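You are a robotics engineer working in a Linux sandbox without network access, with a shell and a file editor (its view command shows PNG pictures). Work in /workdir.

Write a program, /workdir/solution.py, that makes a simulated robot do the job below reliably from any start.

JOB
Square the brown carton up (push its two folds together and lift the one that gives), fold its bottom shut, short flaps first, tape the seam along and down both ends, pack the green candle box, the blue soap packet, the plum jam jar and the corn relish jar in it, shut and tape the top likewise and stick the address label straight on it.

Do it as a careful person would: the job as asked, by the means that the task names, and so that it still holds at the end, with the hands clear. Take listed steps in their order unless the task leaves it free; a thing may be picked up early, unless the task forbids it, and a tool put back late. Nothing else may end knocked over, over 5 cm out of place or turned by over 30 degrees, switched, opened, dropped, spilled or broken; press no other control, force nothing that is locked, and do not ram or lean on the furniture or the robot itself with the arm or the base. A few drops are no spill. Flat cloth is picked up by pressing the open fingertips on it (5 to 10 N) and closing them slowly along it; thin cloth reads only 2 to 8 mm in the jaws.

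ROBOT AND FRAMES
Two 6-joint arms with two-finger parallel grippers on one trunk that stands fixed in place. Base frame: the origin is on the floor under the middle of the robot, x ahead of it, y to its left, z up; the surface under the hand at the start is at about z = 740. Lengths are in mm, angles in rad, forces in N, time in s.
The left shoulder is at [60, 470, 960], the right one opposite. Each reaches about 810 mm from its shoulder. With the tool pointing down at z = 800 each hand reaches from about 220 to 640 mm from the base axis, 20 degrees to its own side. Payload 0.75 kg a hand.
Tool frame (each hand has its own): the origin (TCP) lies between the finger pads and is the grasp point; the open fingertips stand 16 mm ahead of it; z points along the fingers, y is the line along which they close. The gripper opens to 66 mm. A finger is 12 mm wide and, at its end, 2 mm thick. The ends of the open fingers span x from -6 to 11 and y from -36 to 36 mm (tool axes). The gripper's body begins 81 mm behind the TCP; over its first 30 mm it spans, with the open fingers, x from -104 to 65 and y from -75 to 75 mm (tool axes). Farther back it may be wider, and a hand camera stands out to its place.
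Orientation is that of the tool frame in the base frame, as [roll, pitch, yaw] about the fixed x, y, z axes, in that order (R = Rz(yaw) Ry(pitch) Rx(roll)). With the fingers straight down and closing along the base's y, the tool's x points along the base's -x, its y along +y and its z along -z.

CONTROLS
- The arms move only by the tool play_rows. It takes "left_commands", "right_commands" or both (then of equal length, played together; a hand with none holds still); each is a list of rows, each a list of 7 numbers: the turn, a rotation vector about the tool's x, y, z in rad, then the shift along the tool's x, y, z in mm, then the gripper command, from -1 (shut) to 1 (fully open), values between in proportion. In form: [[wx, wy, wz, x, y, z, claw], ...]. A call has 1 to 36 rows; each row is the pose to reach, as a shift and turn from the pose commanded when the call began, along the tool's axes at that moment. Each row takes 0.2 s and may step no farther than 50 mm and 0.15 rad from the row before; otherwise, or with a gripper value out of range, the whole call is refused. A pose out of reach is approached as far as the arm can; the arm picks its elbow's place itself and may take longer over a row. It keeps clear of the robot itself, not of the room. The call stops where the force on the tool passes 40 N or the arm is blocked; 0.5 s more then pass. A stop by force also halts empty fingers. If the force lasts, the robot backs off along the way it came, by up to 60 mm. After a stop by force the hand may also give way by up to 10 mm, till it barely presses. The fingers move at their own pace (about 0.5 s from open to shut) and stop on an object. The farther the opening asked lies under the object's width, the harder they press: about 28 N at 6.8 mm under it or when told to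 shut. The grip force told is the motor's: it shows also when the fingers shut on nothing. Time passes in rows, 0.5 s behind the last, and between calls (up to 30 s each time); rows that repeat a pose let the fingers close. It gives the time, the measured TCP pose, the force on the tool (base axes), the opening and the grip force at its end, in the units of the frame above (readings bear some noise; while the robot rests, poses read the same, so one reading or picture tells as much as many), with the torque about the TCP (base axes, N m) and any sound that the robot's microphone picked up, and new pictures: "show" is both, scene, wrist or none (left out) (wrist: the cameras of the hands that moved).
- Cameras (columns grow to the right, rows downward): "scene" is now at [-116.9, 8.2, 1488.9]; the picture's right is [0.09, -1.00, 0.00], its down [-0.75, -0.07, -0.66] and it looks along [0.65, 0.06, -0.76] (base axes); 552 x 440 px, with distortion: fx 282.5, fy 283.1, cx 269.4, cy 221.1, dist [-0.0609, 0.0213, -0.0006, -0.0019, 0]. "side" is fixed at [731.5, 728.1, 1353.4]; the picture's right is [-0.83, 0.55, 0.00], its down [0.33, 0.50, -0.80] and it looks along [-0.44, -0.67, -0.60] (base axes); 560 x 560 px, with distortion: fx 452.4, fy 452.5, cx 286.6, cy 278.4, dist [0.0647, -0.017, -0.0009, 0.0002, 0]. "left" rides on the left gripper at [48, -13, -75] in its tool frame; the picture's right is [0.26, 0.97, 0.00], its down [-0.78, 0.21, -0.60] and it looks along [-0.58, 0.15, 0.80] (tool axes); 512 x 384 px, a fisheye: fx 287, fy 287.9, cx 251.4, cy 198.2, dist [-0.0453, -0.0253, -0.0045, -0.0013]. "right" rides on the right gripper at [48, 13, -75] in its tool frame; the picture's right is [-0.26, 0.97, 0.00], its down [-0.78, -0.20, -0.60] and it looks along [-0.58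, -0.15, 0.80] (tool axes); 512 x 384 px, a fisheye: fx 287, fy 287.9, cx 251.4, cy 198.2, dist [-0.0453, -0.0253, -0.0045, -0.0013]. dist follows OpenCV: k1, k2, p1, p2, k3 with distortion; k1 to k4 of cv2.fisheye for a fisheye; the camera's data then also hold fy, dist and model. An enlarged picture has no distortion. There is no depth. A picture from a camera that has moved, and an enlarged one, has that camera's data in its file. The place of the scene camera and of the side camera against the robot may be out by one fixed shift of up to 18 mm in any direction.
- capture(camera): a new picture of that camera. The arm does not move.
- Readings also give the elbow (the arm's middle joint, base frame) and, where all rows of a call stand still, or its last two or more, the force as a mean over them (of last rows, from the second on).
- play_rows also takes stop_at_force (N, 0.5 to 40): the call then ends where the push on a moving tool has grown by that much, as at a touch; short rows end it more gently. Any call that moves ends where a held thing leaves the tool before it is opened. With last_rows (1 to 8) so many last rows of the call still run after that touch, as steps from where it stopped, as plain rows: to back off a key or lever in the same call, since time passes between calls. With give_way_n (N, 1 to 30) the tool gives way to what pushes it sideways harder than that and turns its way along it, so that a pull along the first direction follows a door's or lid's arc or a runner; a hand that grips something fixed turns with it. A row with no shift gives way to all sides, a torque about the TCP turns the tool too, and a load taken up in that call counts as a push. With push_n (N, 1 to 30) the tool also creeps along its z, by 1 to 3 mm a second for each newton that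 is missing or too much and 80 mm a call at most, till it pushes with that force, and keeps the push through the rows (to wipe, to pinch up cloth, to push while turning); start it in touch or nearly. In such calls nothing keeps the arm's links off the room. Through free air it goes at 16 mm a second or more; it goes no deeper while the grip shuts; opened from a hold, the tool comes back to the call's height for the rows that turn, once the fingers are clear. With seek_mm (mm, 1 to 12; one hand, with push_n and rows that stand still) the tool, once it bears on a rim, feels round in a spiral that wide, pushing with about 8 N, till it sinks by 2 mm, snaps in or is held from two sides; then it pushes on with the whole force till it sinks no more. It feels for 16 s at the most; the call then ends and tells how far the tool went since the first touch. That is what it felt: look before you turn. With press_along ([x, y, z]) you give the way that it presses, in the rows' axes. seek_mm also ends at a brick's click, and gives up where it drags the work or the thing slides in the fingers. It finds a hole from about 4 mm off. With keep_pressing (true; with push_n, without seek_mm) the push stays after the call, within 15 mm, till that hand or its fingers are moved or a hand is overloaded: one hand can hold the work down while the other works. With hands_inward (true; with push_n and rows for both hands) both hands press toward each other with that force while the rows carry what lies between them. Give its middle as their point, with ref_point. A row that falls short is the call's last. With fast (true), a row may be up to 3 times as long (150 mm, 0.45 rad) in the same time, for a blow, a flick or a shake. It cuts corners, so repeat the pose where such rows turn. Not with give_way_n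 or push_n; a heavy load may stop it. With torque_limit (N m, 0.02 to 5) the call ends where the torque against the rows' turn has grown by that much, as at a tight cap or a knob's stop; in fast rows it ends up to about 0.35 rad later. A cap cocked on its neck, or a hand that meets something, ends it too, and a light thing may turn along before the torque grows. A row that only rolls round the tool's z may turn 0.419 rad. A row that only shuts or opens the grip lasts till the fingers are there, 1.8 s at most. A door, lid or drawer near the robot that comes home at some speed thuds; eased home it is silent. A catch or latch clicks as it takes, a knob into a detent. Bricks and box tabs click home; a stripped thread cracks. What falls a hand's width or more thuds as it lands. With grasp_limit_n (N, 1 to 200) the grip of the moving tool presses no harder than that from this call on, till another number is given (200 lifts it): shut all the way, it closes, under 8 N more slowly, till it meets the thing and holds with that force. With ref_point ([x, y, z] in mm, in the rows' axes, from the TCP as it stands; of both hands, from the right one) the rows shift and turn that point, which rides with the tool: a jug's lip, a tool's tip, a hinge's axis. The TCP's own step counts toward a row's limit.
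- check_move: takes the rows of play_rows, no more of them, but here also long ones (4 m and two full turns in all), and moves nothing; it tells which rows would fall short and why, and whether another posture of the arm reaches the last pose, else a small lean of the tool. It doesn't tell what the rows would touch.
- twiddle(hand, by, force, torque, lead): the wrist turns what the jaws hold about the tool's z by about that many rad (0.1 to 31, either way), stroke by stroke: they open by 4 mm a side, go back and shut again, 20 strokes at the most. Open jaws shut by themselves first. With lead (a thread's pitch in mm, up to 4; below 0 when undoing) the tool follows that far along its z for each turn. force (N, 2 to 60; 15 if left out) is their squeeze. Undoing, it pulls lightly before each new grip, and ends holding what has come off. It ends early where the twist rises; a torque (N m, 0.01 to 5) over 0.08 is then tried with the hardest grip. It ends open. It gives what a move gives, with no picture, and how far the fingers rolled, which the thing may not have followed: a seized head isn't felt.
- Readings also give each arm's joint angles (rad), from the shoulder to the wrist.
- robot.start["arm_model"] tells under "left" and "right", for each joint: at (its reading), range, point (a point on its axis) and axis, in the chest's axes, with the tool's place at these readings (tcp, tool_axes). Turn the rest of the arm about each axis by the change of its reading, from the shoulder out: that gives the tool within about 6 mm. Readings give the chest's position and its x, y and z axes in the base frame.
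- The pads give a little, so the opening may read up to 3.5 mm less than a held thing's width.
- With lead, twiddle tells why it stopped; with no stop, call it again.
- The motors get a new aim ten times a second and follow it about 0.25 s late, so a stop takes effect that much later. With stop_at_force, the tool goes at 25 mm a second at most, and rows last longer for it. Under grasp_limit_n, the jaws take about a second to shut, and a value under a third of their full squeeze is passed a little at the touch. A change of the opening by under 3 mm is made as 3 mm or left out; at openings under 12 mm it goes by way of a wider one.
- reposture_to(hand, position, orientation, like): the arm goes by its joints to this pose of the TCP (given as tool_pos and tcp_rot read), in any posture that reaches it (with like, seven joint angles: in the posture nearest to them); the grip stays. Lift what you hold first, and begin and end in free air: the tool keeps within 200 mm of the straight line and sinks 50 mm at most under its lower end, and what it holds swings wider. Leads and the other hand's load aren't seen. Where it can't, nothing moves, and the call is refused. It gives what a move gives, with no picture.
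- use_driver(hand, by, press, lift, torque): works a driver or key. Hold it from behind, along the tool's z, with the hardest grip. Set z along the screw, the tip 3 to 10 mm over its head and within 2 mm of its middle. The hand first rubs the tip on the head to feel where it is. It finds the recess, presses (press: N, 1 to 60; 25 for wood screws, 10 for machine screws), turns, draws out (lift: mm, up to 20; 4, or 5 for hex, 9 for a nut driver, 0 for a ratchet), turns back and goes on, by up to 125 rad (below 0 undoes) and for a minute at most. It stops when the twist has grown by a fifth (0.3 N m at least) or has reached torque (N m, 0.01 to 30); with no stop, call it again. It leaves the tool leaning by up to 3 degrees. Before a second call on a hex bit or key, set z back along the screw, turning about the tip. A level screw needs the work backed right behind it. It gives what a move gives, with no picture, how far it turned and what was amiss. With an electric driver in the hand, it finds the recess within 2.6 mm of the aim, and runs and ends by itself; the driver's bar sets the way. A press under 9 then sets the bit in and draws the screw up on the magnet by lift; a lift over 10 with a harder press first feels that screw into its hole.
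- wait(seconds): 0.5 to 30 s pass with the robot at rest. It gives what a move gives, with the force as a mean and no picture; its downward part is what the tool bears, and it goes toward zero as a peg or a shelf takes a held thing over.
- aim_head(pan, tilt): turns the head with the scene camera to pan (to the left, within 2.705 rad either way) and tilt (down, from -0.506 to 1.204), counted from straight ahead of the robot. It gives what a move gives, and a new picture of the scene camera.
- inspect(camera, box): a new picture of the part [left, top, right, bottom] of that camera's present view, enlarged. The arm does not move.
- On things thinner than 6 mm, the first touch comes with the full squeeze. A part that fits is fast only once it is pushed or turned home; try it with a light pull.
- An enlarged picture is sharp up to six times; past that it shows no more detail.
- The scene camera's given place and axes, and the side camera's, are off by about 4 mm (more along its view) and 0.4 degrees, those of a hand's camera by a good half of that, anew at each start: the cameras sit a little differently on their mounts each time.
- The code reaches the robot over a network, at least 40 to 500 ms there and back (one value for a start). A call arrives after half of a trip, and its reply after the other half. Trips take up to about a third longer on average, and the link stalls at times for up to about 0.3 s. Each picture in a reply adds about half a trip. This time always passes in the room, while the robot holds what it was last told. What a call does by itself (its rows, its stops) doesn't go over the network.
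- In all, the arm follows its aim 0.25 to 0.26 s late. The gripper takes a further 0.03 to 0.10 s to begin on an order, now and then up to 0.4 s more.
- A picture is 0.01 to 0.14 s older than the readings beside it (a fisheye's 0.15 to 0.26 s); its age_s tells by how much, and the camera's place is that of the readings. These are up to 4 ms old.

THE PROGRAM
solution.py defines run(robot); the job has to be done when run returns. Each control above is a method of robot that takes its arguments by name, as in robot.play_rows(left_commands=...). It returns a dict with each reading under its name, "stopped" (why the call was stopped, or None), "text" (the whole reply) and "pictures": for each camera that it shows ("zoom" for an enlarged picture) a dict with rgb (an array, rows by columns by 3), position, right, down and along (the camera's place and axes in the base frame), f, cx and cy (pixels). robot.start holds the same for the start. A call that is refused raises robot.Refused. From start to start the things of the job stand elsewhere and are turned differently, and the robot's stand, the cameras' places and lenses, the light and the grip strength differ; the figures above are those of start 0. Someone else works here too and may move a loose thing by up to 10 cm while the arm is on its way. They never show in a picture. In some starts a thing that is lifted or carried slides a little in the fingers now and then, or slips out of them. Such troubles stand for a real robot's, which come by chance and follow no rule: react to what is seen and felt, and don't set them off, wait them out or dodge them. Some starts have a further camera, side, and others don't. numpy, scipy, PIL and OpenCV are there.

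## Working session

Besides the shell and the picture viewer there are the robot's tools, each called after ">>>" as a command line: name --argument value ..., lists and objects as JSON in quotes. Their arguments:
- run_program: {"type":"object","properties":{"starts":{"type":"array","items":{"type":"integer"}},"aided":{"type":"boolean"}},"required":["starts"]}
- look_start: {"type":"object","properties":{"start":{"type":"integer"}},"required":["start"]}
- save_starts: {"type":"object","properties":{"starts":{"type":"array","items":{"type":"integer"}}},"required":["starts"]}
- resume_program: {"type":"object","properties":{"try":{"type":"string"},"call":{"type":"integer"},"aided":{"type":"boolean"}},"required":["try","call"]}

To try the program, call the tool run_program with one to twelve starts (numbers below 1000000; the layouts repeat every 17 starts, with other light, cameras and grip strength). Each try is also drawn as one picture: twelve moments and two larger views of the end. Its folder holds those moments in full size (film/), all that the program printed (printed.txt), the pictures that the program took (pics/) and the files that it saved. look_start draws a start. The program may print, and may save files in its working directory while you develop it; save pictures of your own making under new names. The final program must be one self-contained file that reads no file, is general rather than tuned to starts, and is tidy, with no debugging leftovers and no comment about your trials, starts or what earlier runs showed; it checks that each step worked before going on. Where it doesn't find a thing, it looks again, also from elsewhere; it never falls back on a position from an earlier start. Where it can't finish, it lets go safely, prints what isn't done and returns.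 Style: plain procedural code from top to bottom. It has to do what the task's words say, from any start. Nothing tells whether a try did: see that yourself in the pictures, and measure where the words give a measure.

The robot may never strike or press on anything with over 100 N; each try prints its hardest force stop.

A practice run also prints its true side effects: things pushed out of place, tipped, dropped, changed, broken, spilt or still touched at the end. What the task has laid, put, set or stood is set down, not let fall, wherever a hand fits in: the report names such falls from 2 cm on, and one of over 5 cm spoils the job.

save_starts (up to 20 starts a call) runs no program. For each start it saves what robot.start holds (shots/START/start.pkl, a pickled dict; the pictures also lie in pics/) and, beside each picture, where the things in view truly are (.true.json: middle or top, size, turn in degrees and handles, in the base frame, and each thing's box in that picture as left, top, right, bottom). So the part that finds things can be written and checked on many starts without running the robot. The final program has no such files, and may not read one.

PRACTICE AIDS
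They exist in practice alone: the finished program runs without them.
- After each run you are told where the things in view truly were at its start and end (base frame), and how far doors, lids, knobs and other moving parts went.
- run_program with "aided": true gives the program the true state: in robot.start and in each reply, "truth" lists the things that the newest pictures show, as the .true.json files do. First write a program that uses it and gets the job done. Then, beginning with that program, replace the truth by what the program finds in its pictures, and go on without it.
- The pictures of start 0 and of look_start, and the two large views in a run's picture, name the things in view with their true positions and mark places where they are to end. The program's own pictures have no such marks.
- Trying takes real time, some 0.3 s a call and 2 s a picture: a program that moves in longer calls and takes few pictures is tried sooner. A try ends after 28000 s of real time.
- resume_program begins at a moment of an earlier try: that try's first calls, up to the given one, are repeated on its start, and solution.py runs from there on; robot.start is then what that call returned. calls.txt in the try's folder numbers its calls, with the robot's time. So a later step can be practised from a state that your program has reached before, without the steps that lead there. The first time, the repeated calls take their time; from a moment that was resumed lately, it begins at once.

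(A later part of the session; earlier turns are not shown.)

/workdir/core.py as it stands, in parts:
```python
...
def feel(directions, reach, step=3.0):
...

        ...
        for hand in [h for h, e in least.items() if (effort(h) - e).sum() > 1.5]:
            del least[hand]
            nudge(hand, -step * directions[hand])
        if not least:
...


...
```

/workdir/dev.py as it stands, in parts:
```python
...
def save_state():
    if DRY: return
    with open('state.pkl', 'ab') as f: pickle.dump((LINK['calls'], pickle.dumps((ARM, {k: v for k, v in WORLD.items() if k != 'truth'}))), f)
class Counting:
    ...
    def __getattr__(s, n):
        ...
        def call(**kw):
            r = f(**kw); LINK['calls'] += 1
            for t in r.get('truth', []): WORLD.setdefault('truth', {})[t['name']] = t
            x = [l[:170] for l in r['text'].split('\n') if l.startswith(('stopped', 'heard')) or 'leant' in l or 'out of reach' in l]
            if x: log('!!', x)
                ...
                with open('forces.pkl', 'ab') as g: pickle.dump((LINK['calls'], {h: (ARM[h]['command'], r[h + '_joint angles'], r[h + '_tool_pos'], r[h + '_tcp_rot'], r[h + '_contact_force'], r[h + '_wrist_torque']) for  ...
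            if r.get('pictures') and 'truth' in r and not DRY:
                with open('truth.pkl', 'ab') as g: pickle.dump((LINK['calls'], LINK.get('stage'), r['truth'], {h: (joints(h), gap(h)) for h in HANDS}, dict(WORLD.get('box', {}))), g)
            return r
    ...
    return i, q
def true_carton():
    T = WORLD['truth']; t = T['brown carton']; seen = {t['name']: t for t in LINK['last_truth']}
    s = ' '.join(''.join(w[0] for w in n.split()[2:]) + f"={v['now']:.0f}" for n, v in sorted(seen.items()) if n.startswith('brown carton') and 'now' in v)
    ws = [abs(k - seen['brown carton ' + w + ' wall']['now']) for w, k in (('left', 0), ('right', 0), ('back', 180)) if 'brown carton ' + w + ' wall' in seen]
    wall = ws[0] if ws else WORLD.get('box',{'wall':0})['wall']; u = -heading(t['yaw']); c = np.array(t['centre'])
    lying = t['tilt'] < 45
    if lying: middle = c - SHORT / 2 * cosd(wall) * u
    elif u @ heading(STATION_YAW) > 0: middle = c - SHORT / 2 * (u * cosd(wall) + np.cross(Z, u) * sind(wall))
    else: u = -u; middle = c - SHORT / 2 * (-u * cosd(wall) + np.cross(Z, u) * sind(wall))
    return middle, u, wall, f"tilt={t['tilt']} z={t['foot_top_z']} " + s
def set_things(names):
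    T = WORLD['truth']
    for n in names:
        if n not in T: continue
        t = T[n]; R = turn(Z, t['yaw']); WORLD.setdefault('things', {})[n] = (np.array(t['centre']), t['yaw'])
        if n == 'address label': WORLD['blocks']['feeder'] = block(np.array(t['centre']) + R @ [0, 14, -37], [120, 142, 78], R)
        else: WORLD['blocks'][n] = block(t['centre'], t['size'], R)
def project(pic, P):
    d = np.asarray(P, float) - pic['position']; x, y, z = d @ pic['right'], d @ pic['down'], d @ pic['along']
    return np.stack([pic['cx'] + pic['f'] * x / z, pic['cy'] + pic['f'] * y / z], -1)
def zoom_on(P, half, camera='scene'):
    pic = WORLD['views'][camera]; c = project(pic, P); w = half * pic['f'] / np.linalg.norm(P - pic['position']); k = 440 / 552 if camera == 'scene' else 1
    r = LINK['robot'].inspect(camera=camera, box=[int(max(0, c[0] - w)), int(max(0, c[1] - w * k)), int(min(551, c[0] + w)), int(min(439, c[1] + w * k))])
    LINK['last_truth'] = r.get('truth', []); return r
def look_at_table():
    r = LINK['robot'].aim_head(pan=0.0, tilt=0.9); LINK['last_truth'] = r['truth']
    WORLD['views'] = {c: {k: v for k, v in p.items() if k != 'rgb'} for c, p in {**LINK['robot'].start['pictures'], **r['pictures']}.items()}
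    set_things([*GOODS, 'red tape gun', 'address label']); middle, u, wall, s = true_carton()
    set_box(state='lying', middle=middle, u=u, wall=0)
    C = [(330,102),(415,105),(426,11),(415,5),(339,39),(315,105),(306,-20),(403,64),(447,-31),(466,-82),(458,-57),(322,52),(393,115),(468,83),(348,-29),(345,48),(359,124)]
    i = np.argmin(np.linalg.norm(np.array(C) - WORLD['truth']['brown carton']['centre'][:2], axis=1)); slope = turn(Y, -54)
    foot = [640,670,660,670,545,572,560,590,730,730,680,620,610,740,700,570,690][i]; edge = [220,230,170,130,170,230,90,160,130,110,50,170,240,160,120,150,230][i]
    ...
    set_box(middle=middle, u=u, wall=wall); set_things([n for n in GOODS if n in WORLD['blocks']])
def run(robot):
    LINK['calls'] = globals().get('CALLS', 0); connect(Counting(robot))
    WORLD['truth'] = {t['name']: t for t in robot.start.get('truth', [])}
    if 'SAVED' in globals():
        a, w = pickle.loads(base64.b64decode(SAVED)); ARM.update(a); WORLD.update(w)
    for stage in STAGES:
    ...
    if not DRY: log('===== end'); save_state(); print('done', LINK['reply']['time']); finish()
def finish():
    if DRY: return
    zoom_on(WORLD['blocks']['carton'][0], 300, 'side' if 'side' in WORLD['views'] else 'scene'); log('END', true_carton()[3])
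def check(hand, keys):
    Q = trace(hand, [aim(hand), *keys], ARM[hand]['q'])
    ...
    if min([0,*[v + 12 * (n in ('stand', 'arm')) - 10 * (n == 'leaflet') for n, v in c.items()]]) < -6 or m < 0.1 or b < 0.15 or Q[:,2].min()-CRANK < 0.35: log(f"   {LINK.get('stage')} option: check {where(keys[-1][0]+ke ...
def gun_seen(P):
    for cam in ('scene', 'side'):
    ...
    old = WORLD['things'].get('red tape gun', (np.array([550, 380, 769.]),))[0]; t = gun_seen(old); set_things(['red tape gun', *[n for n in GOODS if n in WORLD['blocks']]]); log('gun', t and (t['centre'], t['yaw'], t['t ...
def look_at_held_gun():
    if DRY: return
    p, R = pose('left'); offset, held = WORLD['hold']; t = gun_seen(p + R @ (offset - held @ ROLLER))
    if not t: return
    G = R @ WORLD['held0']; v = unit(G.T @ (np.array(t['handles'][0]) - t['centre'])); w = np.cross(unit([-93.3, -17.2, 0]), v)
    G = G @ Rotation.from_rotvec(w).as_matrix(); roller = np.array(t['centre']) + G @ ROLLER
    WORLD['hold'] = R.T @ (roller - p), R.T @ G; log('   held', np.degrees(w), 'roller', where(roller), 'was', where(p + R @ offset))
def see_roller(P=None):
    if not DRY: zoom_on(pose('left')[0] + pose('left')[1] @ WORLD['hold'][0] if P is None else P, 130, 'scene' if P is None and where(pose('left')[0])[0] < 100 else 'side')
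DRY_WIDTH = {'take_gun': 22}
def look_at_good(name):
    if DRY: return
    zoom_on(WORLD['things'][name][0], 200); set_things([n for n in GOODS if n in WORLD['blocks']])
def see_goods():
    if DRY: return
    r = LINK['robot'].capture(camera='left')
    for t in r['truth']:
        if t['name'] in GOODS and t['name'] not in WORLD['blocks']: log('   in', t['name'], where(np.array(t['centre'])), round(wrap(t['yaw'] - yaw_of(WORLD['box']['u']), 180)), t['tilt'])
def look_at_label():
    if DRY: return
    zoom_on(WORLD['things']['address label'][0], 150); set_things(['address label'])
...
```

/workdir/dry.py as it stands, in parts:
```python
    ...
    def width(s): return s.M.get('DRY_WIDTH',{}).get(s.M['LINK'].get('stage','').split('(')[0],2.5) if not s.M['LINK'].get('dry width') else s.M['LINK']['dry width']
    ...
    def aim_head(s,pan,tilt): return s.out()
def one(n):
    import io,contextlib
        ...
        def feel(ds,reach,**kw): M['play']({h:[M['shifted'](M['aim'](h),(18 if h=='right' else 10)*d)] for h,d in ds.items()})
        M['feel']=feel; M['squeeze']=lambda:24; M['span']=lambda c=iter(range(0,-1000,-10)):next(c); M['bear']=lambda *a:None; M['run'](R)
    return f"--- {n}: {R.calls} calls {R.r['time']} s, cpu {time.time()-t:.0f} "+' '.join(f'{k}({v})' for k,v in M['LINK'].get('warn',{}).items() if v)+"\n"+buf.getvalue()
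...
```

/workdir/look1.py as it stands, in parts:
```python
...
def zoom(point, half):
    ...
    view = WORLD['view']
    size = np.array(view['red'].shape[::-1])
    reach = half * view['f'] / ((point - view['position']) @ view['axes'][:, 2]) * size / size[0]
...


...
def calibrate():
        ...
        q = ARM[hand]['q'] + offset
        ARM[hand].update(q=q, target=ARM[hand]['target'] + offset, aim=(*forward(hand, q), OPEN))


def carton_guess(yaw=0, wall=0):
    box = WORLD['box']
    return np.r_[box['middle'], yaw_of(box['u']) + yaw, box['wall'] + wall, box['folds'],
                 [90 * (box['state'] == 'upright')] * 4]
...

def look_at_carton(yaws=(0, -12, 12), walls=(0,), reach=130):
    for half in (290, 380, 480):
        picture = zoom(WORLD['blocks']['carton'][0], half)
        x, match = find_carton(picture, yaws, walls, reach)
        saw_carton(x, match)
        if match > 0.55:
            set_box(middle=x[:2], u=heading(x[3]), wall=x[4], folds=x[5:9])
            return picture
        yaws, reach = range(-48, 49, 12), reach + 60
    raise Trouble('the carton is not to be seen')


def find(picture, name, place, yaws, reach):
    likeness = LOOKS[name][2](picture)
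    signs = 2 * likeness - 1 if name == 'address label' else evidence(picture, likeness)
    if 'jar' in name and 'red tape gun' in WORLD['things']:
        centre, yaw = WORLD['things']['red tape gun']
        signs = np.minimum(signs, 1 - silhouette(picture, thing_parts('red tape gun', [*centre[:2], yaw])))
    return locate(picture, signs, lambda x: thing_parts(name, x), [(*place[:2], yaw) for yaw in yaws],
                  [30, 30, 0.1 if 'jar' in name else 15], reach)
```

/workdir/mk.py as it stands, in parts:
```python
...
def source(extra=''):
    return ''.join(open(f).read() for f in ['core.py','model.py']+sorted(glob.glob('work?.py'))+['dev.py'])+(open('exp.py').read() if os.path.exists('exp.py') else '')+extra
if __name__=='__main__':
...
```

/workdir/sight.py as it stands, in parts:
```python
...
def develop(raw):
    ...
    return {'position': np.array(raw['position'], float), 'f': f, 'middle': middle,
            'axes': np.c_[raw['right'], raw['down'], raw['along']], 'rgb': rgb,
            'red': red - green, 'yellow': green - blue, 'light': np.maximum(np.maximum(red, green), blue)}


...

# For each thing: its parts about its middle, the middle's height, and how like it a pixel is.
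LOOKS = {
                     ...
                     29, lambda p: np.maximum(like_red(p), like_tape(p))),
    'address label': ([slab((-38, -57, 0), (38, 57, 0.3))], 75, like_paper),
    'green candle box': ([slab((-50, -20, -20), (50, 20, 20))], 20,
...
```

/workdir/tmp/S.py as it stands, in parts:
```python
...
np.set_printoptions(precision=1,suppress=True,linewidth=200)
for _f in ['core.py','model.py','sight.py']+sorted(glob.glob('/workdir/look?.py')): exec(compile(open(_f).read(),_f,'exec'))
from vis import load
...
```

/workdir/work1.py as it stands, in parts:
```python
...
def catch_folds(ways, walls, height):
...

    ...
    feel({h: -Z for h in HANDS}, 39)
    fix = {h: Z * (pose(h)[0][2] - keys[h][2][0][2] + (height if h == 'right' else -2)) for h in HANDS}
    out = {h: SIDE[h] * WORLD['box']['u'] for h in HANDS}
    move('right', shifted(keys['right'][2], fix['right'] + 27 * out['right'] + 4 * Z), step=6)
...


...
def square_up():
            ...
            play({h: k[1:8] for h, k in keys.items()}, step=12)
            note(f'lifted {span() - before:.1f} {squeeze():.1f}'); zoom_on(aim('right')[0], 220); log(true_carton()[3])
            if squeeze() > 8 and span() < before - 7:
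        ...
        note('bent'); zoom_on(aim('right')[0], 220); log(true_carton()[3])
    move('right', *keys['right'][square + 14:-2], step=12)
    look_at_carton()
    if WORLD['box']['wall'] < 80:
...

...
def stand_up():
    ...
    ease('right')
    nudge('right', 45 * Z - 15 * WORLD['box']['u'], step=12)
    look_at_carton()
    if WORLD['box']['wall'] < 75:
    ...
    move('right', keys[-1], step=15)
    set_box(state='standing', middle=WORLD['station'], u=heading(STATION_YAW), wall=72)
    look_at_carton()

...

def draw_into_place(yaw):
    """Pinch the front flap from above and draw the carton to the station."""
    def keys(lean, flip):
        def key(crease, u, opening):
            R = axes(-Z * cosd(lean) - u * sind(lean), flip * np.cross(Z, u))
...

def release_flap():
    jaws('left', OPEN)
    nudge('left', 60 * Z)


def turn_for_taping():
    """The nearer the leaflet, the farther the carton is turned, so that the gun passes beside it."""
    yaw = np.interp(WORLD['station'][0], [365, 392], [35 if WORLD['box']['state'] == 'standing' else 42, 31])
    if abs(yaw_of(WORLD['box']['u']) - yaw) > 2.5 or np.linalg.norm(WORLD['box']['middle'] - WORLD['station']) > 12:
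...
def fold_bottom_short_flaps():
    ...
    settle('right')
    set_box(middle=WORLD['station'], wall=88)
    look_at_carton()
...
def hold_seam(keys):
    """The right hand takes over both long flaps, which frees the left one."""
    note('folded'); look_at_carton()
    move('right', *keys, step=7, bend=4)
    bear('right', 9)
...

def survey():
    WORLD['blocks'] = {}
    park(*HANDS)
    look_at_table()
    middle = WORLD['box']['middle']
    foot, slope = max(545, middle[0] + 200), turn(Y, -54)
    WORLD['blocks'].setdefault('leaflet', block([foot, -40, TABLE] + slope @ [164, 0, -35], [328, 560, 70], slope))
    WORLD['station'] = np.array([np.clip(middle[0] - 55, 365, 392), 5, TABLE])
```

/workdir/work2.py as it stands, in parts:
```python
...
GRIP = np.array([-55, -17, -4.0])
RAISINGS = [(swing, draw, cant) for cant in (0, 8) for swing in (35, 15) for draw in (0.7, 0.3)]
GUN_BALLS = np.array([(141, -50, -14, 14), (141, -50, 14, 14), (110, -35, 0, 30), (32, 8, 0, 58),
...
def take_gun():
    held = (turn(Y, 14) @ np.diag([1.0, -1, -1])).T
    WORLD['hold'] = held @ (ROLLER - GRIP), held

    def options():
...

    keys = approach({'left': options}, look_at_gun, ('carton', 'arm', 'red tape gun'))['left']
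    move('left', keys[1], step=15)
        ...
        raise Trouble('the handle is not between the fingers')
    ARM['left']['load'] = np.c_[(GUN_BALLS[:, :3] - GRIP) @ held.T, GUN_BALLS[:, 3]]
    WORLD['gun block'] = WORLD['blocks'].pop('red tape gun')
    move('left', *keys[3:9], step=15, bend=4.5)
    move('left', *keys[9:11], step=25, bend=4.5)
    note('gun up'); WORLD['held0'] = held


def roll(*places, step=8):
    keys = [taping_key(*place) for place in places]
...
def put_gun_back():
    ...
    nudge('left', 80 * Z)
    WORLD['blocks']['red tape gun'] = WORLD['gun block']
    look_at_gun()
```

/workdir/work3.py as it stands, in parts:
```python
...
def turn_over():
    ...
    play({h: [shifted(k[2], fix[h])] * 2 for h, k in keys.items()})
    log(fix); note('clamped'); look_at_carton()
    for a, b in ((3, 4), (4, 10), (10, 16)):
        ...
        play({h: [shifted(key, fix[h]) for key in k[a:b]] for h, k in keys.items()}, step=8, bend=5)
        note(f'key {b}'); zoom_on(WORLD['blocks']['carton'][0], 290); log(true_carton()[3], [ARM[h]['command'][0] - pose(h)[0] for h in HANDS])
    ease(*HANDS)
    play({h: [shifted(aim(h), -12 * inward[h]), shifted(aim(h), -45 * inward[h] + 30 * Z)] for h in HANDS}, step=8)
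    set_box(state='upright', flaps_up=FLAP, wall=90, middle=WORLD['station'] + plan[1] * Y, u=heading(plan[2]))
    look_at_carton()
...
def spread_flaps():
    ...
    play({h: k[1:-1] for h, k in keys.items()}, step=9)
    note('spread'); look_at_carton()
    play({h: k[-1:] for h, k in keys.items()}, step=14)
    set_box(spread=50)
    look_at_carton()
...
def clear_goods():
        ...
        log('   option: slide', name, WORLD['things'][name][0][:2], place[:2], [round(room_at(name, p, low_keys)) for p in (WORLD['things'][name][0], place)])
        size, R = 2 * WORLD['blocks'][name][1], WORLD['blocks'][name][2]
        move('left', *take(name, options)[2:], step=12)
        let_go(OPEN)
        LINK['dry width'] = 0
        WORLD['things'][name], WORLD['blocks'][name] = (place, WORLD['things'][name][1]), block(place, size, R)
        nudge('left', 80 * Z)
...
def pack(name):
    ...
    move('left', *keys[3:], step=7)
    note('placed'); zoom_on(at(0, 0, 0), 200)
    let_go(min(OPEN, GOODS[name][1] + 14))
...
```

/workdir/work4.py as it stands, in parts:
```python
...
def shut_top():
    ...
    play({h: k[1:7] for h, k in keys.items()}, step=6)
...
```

View /workdir/tmp/m.png

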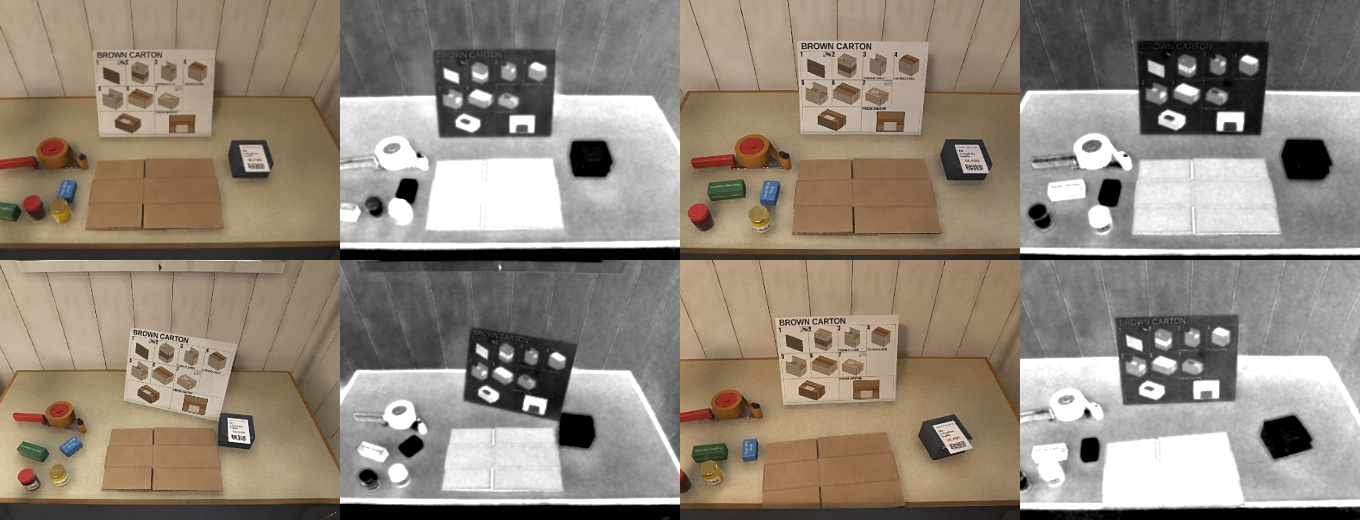

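```bash
cd /workdir && export OMP_NUM_THREADS=1 && mkdir -p old/c13 && cp *.py old/c13/ && python3 - <<'E'
s=open('sight.py').read()
s=s.replace('''# For each thing: its parts''','''def like_leaflet(p):
    palest = np.percentile(p['yellow'][p['light'] > np.median(p['light'])], 10)
    pale = ramp(cv2.blur(p['yellow'], (3, 3)), palest + 0.07, palest + 0.02) * (p['light'] > 4.4)
    return cv2.morphologyEx(pale, cv2.MORPH_CLOSE, np.ones((5, 5)))


# For each thing: its parts''')
s=s.replace('''    'address label': (''','''    'leaflet': ([slab((-164, -210, -1), (164, 210, 1)) @ turn(Y, -54).T], 133, like_leaflet),
    'address label': (''')
open('sight.py','w').write(s)

s=open('look1.py').read()
a=s.index('def look_at_carton')
s=s[:a]+'''def look_at_carton(yaws=(0, -12, 12), walls=(0,), reach=130):
    for half in (290, 380, 480):
        picture = zoom(WORLD['blocks']['carton'][0], half)
        x, match = find_carton(picture, yaws, walls, reach)
        saw_carton(x, match)
        if match > 0.5:
            set_box(middle=x[:2], u=heading(x[3]), wall=x[4])
            WORLD['box']['seen folds'] = x[5:9]
            return picture
        yaws, walls, reach = range(-48, 49, 12), (0, -20, 20), reach + 60
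    raise Trouble('the carton is not to be seen')


def set_thing(name, x):
    centre, R = np.array([x[0], x[1], TABLE + LOOKS[name][1]]), turn(Z, x[2])
    WORLD['things'][name] = centre, x[2]
    if name == 'address label':
        WORLD['blocks']['feeder'] = block(centre + R @ [0, 14, -37], [120, 142, 78], R)
    elif name == 'leaflet':
        WORLD['blocks'][name] = block(centre + R @ turn(Y, -54) @ [0, 0, -30], [336, 426, 66], R @ turn(Y, -54))
    else:
        WORLD['blocks'][name] = block(centre, GOODS.get(name, (307, 125, 58)), R)


def find(picture, name, place, yaws, reach):
    """Look for a thing round a place in a picture, and note it if it is there."""
    likeness = LOOKS[name][2](picture)
    signs = 2 * likeness - 1 if name == 'address label' else evidence(picture, likeness)
    if 'jar' in name:
        centre, yaw = WORLD['things']['red tape gun']
        signs = np.minimum(signs, 1 - silhouette(picture, thing_parts('red tape gun', [*centre[:2], yaw])))
    x, match = locate(picture, signs, lambda x: thing_parts(name, x), [(*place[:2], yaw) for yaw in yaws],
                      [30, 30, 0.1 if 'jar' in name else 15], reach)
    saw_thing(name, x, match)
    if match > 0.3:
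        set_thing(name, x)
    return match > 0.3


def turns_of(name, yaw):
    return [0] if 'jar' in name else yaw + np.arange(-80, 81, 20) / (1 if name in GOODS else 1.6)


def look_for(names, place, half, yaw=0):
    """Find things with the head camera, in ever wider views."""
    for wider in (1, 1.35, 1.8):
        picture = zoom(place, wider * half)
        names = [name for name in names if not find(picture, name, place, turns_of(
            name, WORLD['things'].get(name, (place, yaw))[1]), 1.2 * wider * half)]
        if not names:
            return
    raise Trouble(f'the {names[0]} is not to be seen')


def look_at(name):
    look_for([name], WORLD['things'][name][0], 260 if name == 'red tape gun' else 180)


def look_at_goods():
    names = [name for name in ('red tape gun', *GOODS) if name in WORLD['blocks']]
    places = np.array([WORLD['things'][name][0] for name in names])
    look_for(names, (places.min(0) + places.max(0)) / 2, 300)


def look_from_hand(name):
    centre, yaw = WORLD['things'][name]
    if not find(glance('left'), name, centre, [yaw], 30) or np.linalg.norm(WORLD['things'][name][0] - centre) > 15:
        set_thing(name, [*centre[:2], yaw])
        park('left')
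        look_at_goods()


def survey():
    """Find everything on the table."""
    WORLD.update(blocks={}, things={})
    park(*HANDS)
    WORLD['view'] = develop(LINK['robot'].aim_head(pan=0.0, tilt=0.9)['pictures']['scene'])
    set_box(state='lying', middle=on_plane(WORLD['view'], WORLD['view']['middle'] + [0, 20], TABLE),
            u=Y, wall=2.2, folds=[0, 0, 0, 0])
    look_at_carton(range(-30, 31, 15), reach=250)
    look_at_carton()
    middle = WORLD['box']['middle']
    look_for(['red tape gun', *GOODS], middle + [60, 390, 0], 340, -90)
    look_for(['address label'], middle + [100, -300, 75], 260, -90)
    look_for(['leaflet'], middle + [360, 0, 130], 420)
    WORLD['station'] = np.array([np.clip(middle[0] - 55, 365, 392), 5, TABLE])
'''
s=s.replace("""        ARM[hand].update(q=q, target=ARM[hand]['target'] + offset, aim=(*forward(hand, q), OPEN))
""","""        ARM[hand].update(q=q, target=ARM[hand]['target'] + offset, aim=(*forward(hand, q), OPEN))
    look_at_carton()
    look_at_goods()
    look_at('address label')
    look_for(['leaflet'], WORLD['things']['leaflet'][0], 340)
""")
open('look1.py','w').write(s)

s=open('work1.py').read()
s=s[:s.index('\n\ndef survey():')]
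s=s.replace("""    fix = {h: Z * (pose(h)[0][2] - keys[h][2][0][2] + (height if h == 'right' else -2)) for h in HANDS}
""","""    fix = {'left': Z * (aim('left')[0] - keys['left'][2][0]),
           'right': Z * (pose('right')[0] + height - keys['right'][2][0])}
""")
s=s.replace("""    move('right', *keys['right'][square + 14:-2], step=12)
    look_at_carton()""","""    move('right', *keys['right'][square + 14:-2], step=12)
    look_at_carton(walls=(0, -20, 20, -45, -70))""")
s=s.replace("""    nudge('right', 45 * Z - 15 * WORLD['box']['u'], step=12)
    look_at_carton()""","""    nudge('right', 45 * Z - 15 * WORLD['box']['u'], step=12)
    look_at_carton(walls=(0, -20, -45))""")
s=s.replace("""u=heading(STATION_YAW), wall=72)
    look_at_carton()""","""u=heading(STATION_YAW), wall=78)
    look_at_carton(walls=(0, -15, 12))""")
s=s.replace("""        draw_into_place(yaw)
        release_flap()
""","""        draw_into_place(yaw)
        release_flap()
        look_at_carton()
""")
s=s.replace("set_box(middle=WORLD['station'], wall=88)","set_box(middle=WORLD['station'], wall=88, folds=[0, 0, 0, 95])")
s=s.replace("""    release_flap()
    crease('left', 1, 0)
    withdraw('right', 30)
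    crease('right', -1, 25)
""","""    release_flap()
    set_box(folds=[0, 0, 0, 50])
    crease('left', 1, 0)
    set_box(folds=[0, 92, 0, 50])
    withdraw('right', 30)
    crease('right', -1, 25)
    set_box(folds=[0, 92, 0, 92])
""")
s=s.replace("""    note('folded'); look_at_carton()
""","""    set_box(folds=[88, 92, 88, 92])
    note('folded'); peek()
""")
s=s.replace("zoom_on(aim('right')[0], 220); log(true_carton()[3])","peek()")
open('work1.py','w').write(s)

s=open('work2.py').read()
s=s.replace("look_at_gun, ('carton'","lambda: look_from_hand('red tape gun'), ('carton'").replace("    note('gun up'); WORLD['held0'] = held\n","    note('gun up')\n")
s=s.replace("""    held = (turn(Y, 14) @ np.diag([1.0, -1, -1])).T
    WORLD['hold'] = held @ (ROLLER - GRIP), held
""","""    WORLD['hold'] = HELD @ (ROLLER - GRIP), HELD
""").replace("@ held.T, GUN_BALLS","@ HELD.T, GUN_BALLS").replace("RAISINGS = [","HELD = (turn(Y, 14) @ np.diag([1.0, -1, -1])).T  # the gun's axes in those of the tool\nRAISINGS = [")
s=s.replace('''def roll(*places''','''def look_at_held_gun():
    """See how the gun hangs in the hand: it slips a little as it is turned."""
    (position, R), (offset, held) = pose('left'), WORLD['hold']
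    parts = [*LOOKS['red tape gun'][0][:2], slab((32, -50, -24), (125, -40, 24))]

    def model(x):
        return [position + (x[:3] + (part - GRIP) @ (spin(x[3:]) @ HELD).T) @ R.T for part in parts]

    picture = zoom(position + R @ (offset - held @ ROLLER), 210)
    last = np.r_[offset - held @ (ROLLER - GRIP), np.degrees(rotvec(held @ HELD.T))]
    x, _, match = fit(picture, evidence(picture, LOOKS['red tape gun'][2](picture)), model, last / 2,
                      [5, 4, 6, 3, 8, 3], (40, 30, 20, 12, 8, 5, 4, 4))
    held = spin(x[3:]) @ HELD
    saw_held(x, match, held)
    if match < 0.2 or gap('left') < 12:
        raise Trouble('the tape gun is not in the hand')
    WORLD['hold'] = x[:3] + held @ (ROLLER - GRIP), held


def roll(*places''')
s=s.replace("""    WORLD['gun block'] = WORLD['blocks'].pop('red tape gun')""","""    del WORLD['blocks']['red tape gun']""").replace("""    WORLD['blocks']['red tape gun'] = WORLD['gun block']
    look_at_gun()""","""    set_thing('red tape gun', [*WORLD['things']['red tape gun'][0][:2], WORLD['things']['red tape gun'][1]])
    park('left')
    look_at_goods()""")
open('work2.py','w').write(s)

s=open('work3.py').read()
s=s.replace("look_at_good(name)","look_from_hand(name)").replace("log(fix); note('clamped'); look_at_carton()","log(fix); note('clamped')").replace("zoom_on(WORLD['blocks']['carton'][0], 290); log(true_carton()[3], [ARM[h]['command'][0] - pose(h)[0] for h in HANDS])","peek()")
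s=s.replace("flaps_up=FLAP, wall=90,","flaps_up=FLAP, folds=[0, 0, 0, 0], wall=180 - WORLD['box']['wall'],\n           ").replace("note('spread'); look_at_carton()","note('spread'); peek()").replace("set_box(spread=50)","set_box(spread=50, folds=[-40, 0, -40, 0])").replace("zoom_on(at(0, 0, 0), 200)","peek()")
s=s.replace("""        size, R = 2 * WORLD['blocks'][name][1], WORLD['blocks'][name][2]
""","").replace("WORLD['things'][name], WORLD['blocks'][name] = (place, WORLD['things'][name][1]), block(place, size, R)","set_thing(name, [*place[:2], WORLD['things'][name][1]])")
open('work3.py','w').write(s)

s=open('work4.py').read()
s=s.replace("note('short flaps'); look_at_carton()","set_box(folds=[-40, 95, -40, 92])\n    note('short flaps'); peek()").replace("note('back flap'); look_at_carton()","set_box(folds=[-40, 90, 88, 92])\n    note('back flap'); peek()").replace("zoom_on(at(0, 0, 0), 170); ","peek(); ")
open('work4.py','w').write(s)

s=open('core.py').read()
s=s.replace("""            del least[hand]
            nudge(hand, -step * directions[hand])""","""            nudge(hand, (0.5 - 3.5 * (effort(hand) - least.pop(hand))[0]) * directions[hand])""")
open('core.py','w').write(s)

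s=open('dev.py').read()
a=s.index('def true_carton'); b=s.index('def run(robot)'); c=s.index('def finish'); d=s.index('def check(hand'); e=s.index('def gun_seen')
s=s[:a]+'''def true_carton():
    T = {t['name']: t for t in LINK.get('last_truth', [])}
    if 'brown carton' not in T: return None
    t = T['brown carton']; state = WORLD['box']['state']
    s = ' '.join(''.join(w[0] for w in n.split()[2:]) + f"={v['now']:.0f}" for n, v in sorted(T.items()) if n.startswith('brown carton') and 'flap' in n and abs(v['now']) > 1.5 and (state != 'upright' or 'top' in n or abs(v['now'] - 90) > 3))
    ws = [abs(k - T['brown carton ' + w + ' wall']['now']) for w, k in (('left', 0), ('right', 0), ('back', 180)) if 'brown carton ' + w + ' wall' in T]
    wall = ws[0] if ws else WORLD['box']['wall']; u = -heading(t['yaw']); c = np.array(t['centre'])
    if state == 'upright': u, wall = -u, 180 - wall
    m = c - 85 * cosd(wall) * u if t['tilt'] < 45 else c - 86.7 * (u * cosd(wall) + np.cross(Z, u) * sind(wall))
    return m, u, wall, (f"tilt={t['tilt']} z={t['foot_top_z'][0]:.0f} " if t['tilt'] not in (0, 90) or round(t['foot_top_z'][0]) not in (740, 741, 742, 825, 826) else '') + s
def saw_carton(x, match):
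    t = true_carton()
    log(f"look {x[:2].round()} yaw {x[3]:.0f} wall {x[4]:.0f} m {match:.2f}", *(['err', np.r_[x[:2] - t[0][:2], wrap(x[3] - yaw_of(t[1])), x[4] - t[2]].round(), t[3]] if t else []))
def saw_thing(name, x, match):
    t = {t['name']: t for t in LINK.get('last_truth', [])}.get(name)
    log(f"   saw {name.split()[-2:][0]} {x.round()} m {match:.2f}", *(['err', np.r_[x[:2] - t['centre'][:2], 0 if 'jar' in name else wrap(x[2] - t['yaw'], 180)].round()] if t else []))
def saw_held(x, match, held):
    t = {t['name']: t for t in LINK.get('last_truth', [])}.get('red tape gun'); p, R = pose('left'); P = lambda v: p + R @ (x[:3] + held @ (v - GRIP)); M = np.array([*box_axes(), Z])
    if t: ec, eh = M @ (P(np.zeros(3)) - t['centre']), M @ (P(np.array([-93.3, -17.2, 0])) - t['handles'][0])
    log(f'   held {x.round()} m {match:.2f} roller', where(P(ROLLER)).round(), *(['err c', ec.round(), 'h', eh.round()] if t else []))
def side_zoom(P, half):
    pic = WORLD.get('side')
    if pic is None: return zoom(P, half)
    c = project(pic, P); w = half * pic['f'] / np.linalg.norm(P - pic['position'])
    try: LINK['robot'].inspect(camera='side', box=[int(max(0, c[0] - w)), int(max(0, c[1] - w)), int(min(559, c[0] + w)), int(min(559, c[1] + w))])
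    except LINK['robot'].Refused: LINK['calls'] += 0
def peek(side=False):
    if DRY: return
    (side_zoom if side else zoom)(WORLD['blocks']['carton'][0], 290); t = true_carton()
    if t: log(f'   true {t[0][:2].round()} yaw {yaw_of(t[1]):.0f} wall {t[2]:.0f}', t[3])
'''+s[b:c]+'''def finish():
    if not DRY and 'carton' in WORLD['blocks']: log('END'); peek(); peek(True)
'''+s[d:e]+'''def see_roller(P=None):
    if not DRY: (zoom if P is not None and where(P)[0] < 0 else side_zoom)(pose('left')[0] + pose('left')[1] @ WORLD['hold'][0] if P is None else P, 130)
DRY_WIDTH = {'take_gun': 22}
def see_goods():
    if DRY: return
    for t in LINK['robot'].capture(camera='left').get('truth', []):
        if t['name'] in GOODS and t['name'] not in WORLD['blocks']: log('   in', t['name'], where(np.array(t['centre'])).round(), round(wrap(t['yaw'] - yaw_of(WORLD['box']['u']), 180)), t['tilt'])
def see_label(tag):
    if DRY: return
    note(tag); (side_zoom if tag in ('end', 'up 40', 'up 10') else zoom)(pose('right')[0] if tag != 'end' else at(0, 0, 0), 130); t = {t['name']: t for t in LINK['last_truth']}.get('address label')
    if t: log('   label', where(np.array(t['centre'])).round(), round(t['yaw'] - yaw_of(WORLD['box']['u'])), t['tilt'], t['foot_top_z'])
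'''
s=s.replace("            for t in r.get('truth', []): WORLD.setdefault('truth', {})[t['name']] = t\n","            if r.get('pictures'): LINK['last_truth'] = r.get('truth', [])\n")
s=s.replace("    WORLD['truth'] = {t['name']: t for t in robot.start.get('truth', [])}\n","    if not DRY and 'side' in robot.start.get('pictures', {}): WORLD['side'] = {k: v for k, v in develop(robot.start['pictures']['side']).items() if k in ('position', 'f', 'middle', 'axes')}\n")
s=s.replace("pickle.dumps((ARM, {k: v for k, v in WORLD.items() if k != 'truth'}))","pickle.dumps((ARM, WORLD, ERRORS))").replace("a, w = pickle.loads(base64.b64decode(SAVED)); ARM.update(a); WORLD.update(w)","a, w, e = pickle.loads(base64.b64decode(SAVED)); ARM.update(a); WORLD.update(w); ERRORS.update(e)")
s=s.replace("if r.get('pictures') and 'truth' in r and not DRY:","if r.get('pictures') and not DRY:").replace("r['truth'], {h: (joints(h), gap(h)) for h in HANDS}, dict(WORLD.get('box', {})))","r.get('truth', []), {h: (joints(h), gap(h), reading(h)) for h in HANDS}, {**WORLD.get('box', {}), 'errors': dict(ERRORS), 'hold': WORLD.get('hold'), 'things': dict(WORLD.get('things', {}))})")
open('dev.py','w').write(s)

s=open('look1.py').read()
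s=s.replace("size = np.array(view['red'].shape[::-1])","size = view['size']").replace("""    WORLD['view'] = develop(LINK['robot'].aim_head(pan=0.0, tilt=0.9)['pictures']['scene'])
""","""    view = develop(LINK['robot'].aim_head(pan=0.0, tilt=0.9)['pictures']['scene'])
    WORLD['view'] = {key: view[key] for key in ('position', 'axes', 'f', 'middle', 'size')}
""").replace("on_plane(WORLD['view'], WORLD['view']['middle'] + [0, 20], TABLE),\n            u=Y","on_plane(view, view['middle'] + [0, 20], TABLE), u=Y")
open('look1.py','w').write(s)
s=open('sight.py').read()
s=s.replace("'rgb': rgb,\n","'rgb': rgb, 'size': np.array(red.shape[::-1]),\n")
open('sight.py','w').write(s)
s=open('mk.py').read().replace("['core.py','model.py']+","['core.py','model.py','sight.py','look1.py']+"); open('mk.py','w').write(s)

s=open('dry.py').read()
s=s.replace("        M['feel']=feel;","""        def survey():
            W=M['WORLD']; W.update(blocks={},things={}); M['park'](*K.HANDS); T={t['name']:t for t in R.start['truth']}; t=T['brown carton']; u=-K.heading(t['yaw'])
            M['set_box'](state='lying',middle=np.array(t['centre'])-85*u,u=u,wall=2.2,folds=[0]*4)
            for k in (*M['GOODS'],'red tape gun','address label'): M['set_thing'](k,[*T[k]['centre'][:2],T[k]['yaw']])
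            M['set_thing']('leaflet',LEAF[n]); M['choose_station']()
        for k in ('calibrate','look_at_carton','look_at','look_at_goods','look_from_hand','look_at_held_gun'): M[k]=lambda *a,**k:None
        M['survey']=survey; exec(open('dry_more.py').read(),M)
        M['feel']=feel;""").replace("def one(n):","LEAF=[[f+96,e-210,0] for f,e in zip([640,670,660,670,545,572,560,590,730,730,680,620,610,740,700,570,690],[220,230,170,130,170,230,90,160,130,110,50,170,240,160,120,150,230])]\ndef one(n):")
open('dry.py','w').write(s); open('dry_more.py','w').write('')
s=open('look1.py').read()
s=s.replace("""    WORLD['station'] = np.array([np.clip(middle[0] - 55, 365, 392), 5, TABLE])
""","""    choose_station()
""").replace("def survey():",'''def choose_station():
    WORLD['station'] = np.array([np.clip(WORLD['box']['middle'][0] - 55, 365, 392), 5, TABLE])


def survey():''')
open('look1.py','w').write(s)
s=open('work4.py').read().replace("look_at_label,","lambda: look_at('address label'),"); open('work4.py','w').write(s)
E
sed -i 's/^survey$/survey\ncalibrate/' stages.txt; python3 dry.py 0 5 && python3 mk.py survey fold_long_flaps
```

```text
--- 0: 303 calls 735.2 s, cpu 10 stick_label:l(arm=-11)
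   option ('right', 0, 24)
--- 5: 305 calls 743.2 s, cpu 11 stick_label:l(arm=-11)
   option ('right', 0, 24)
```

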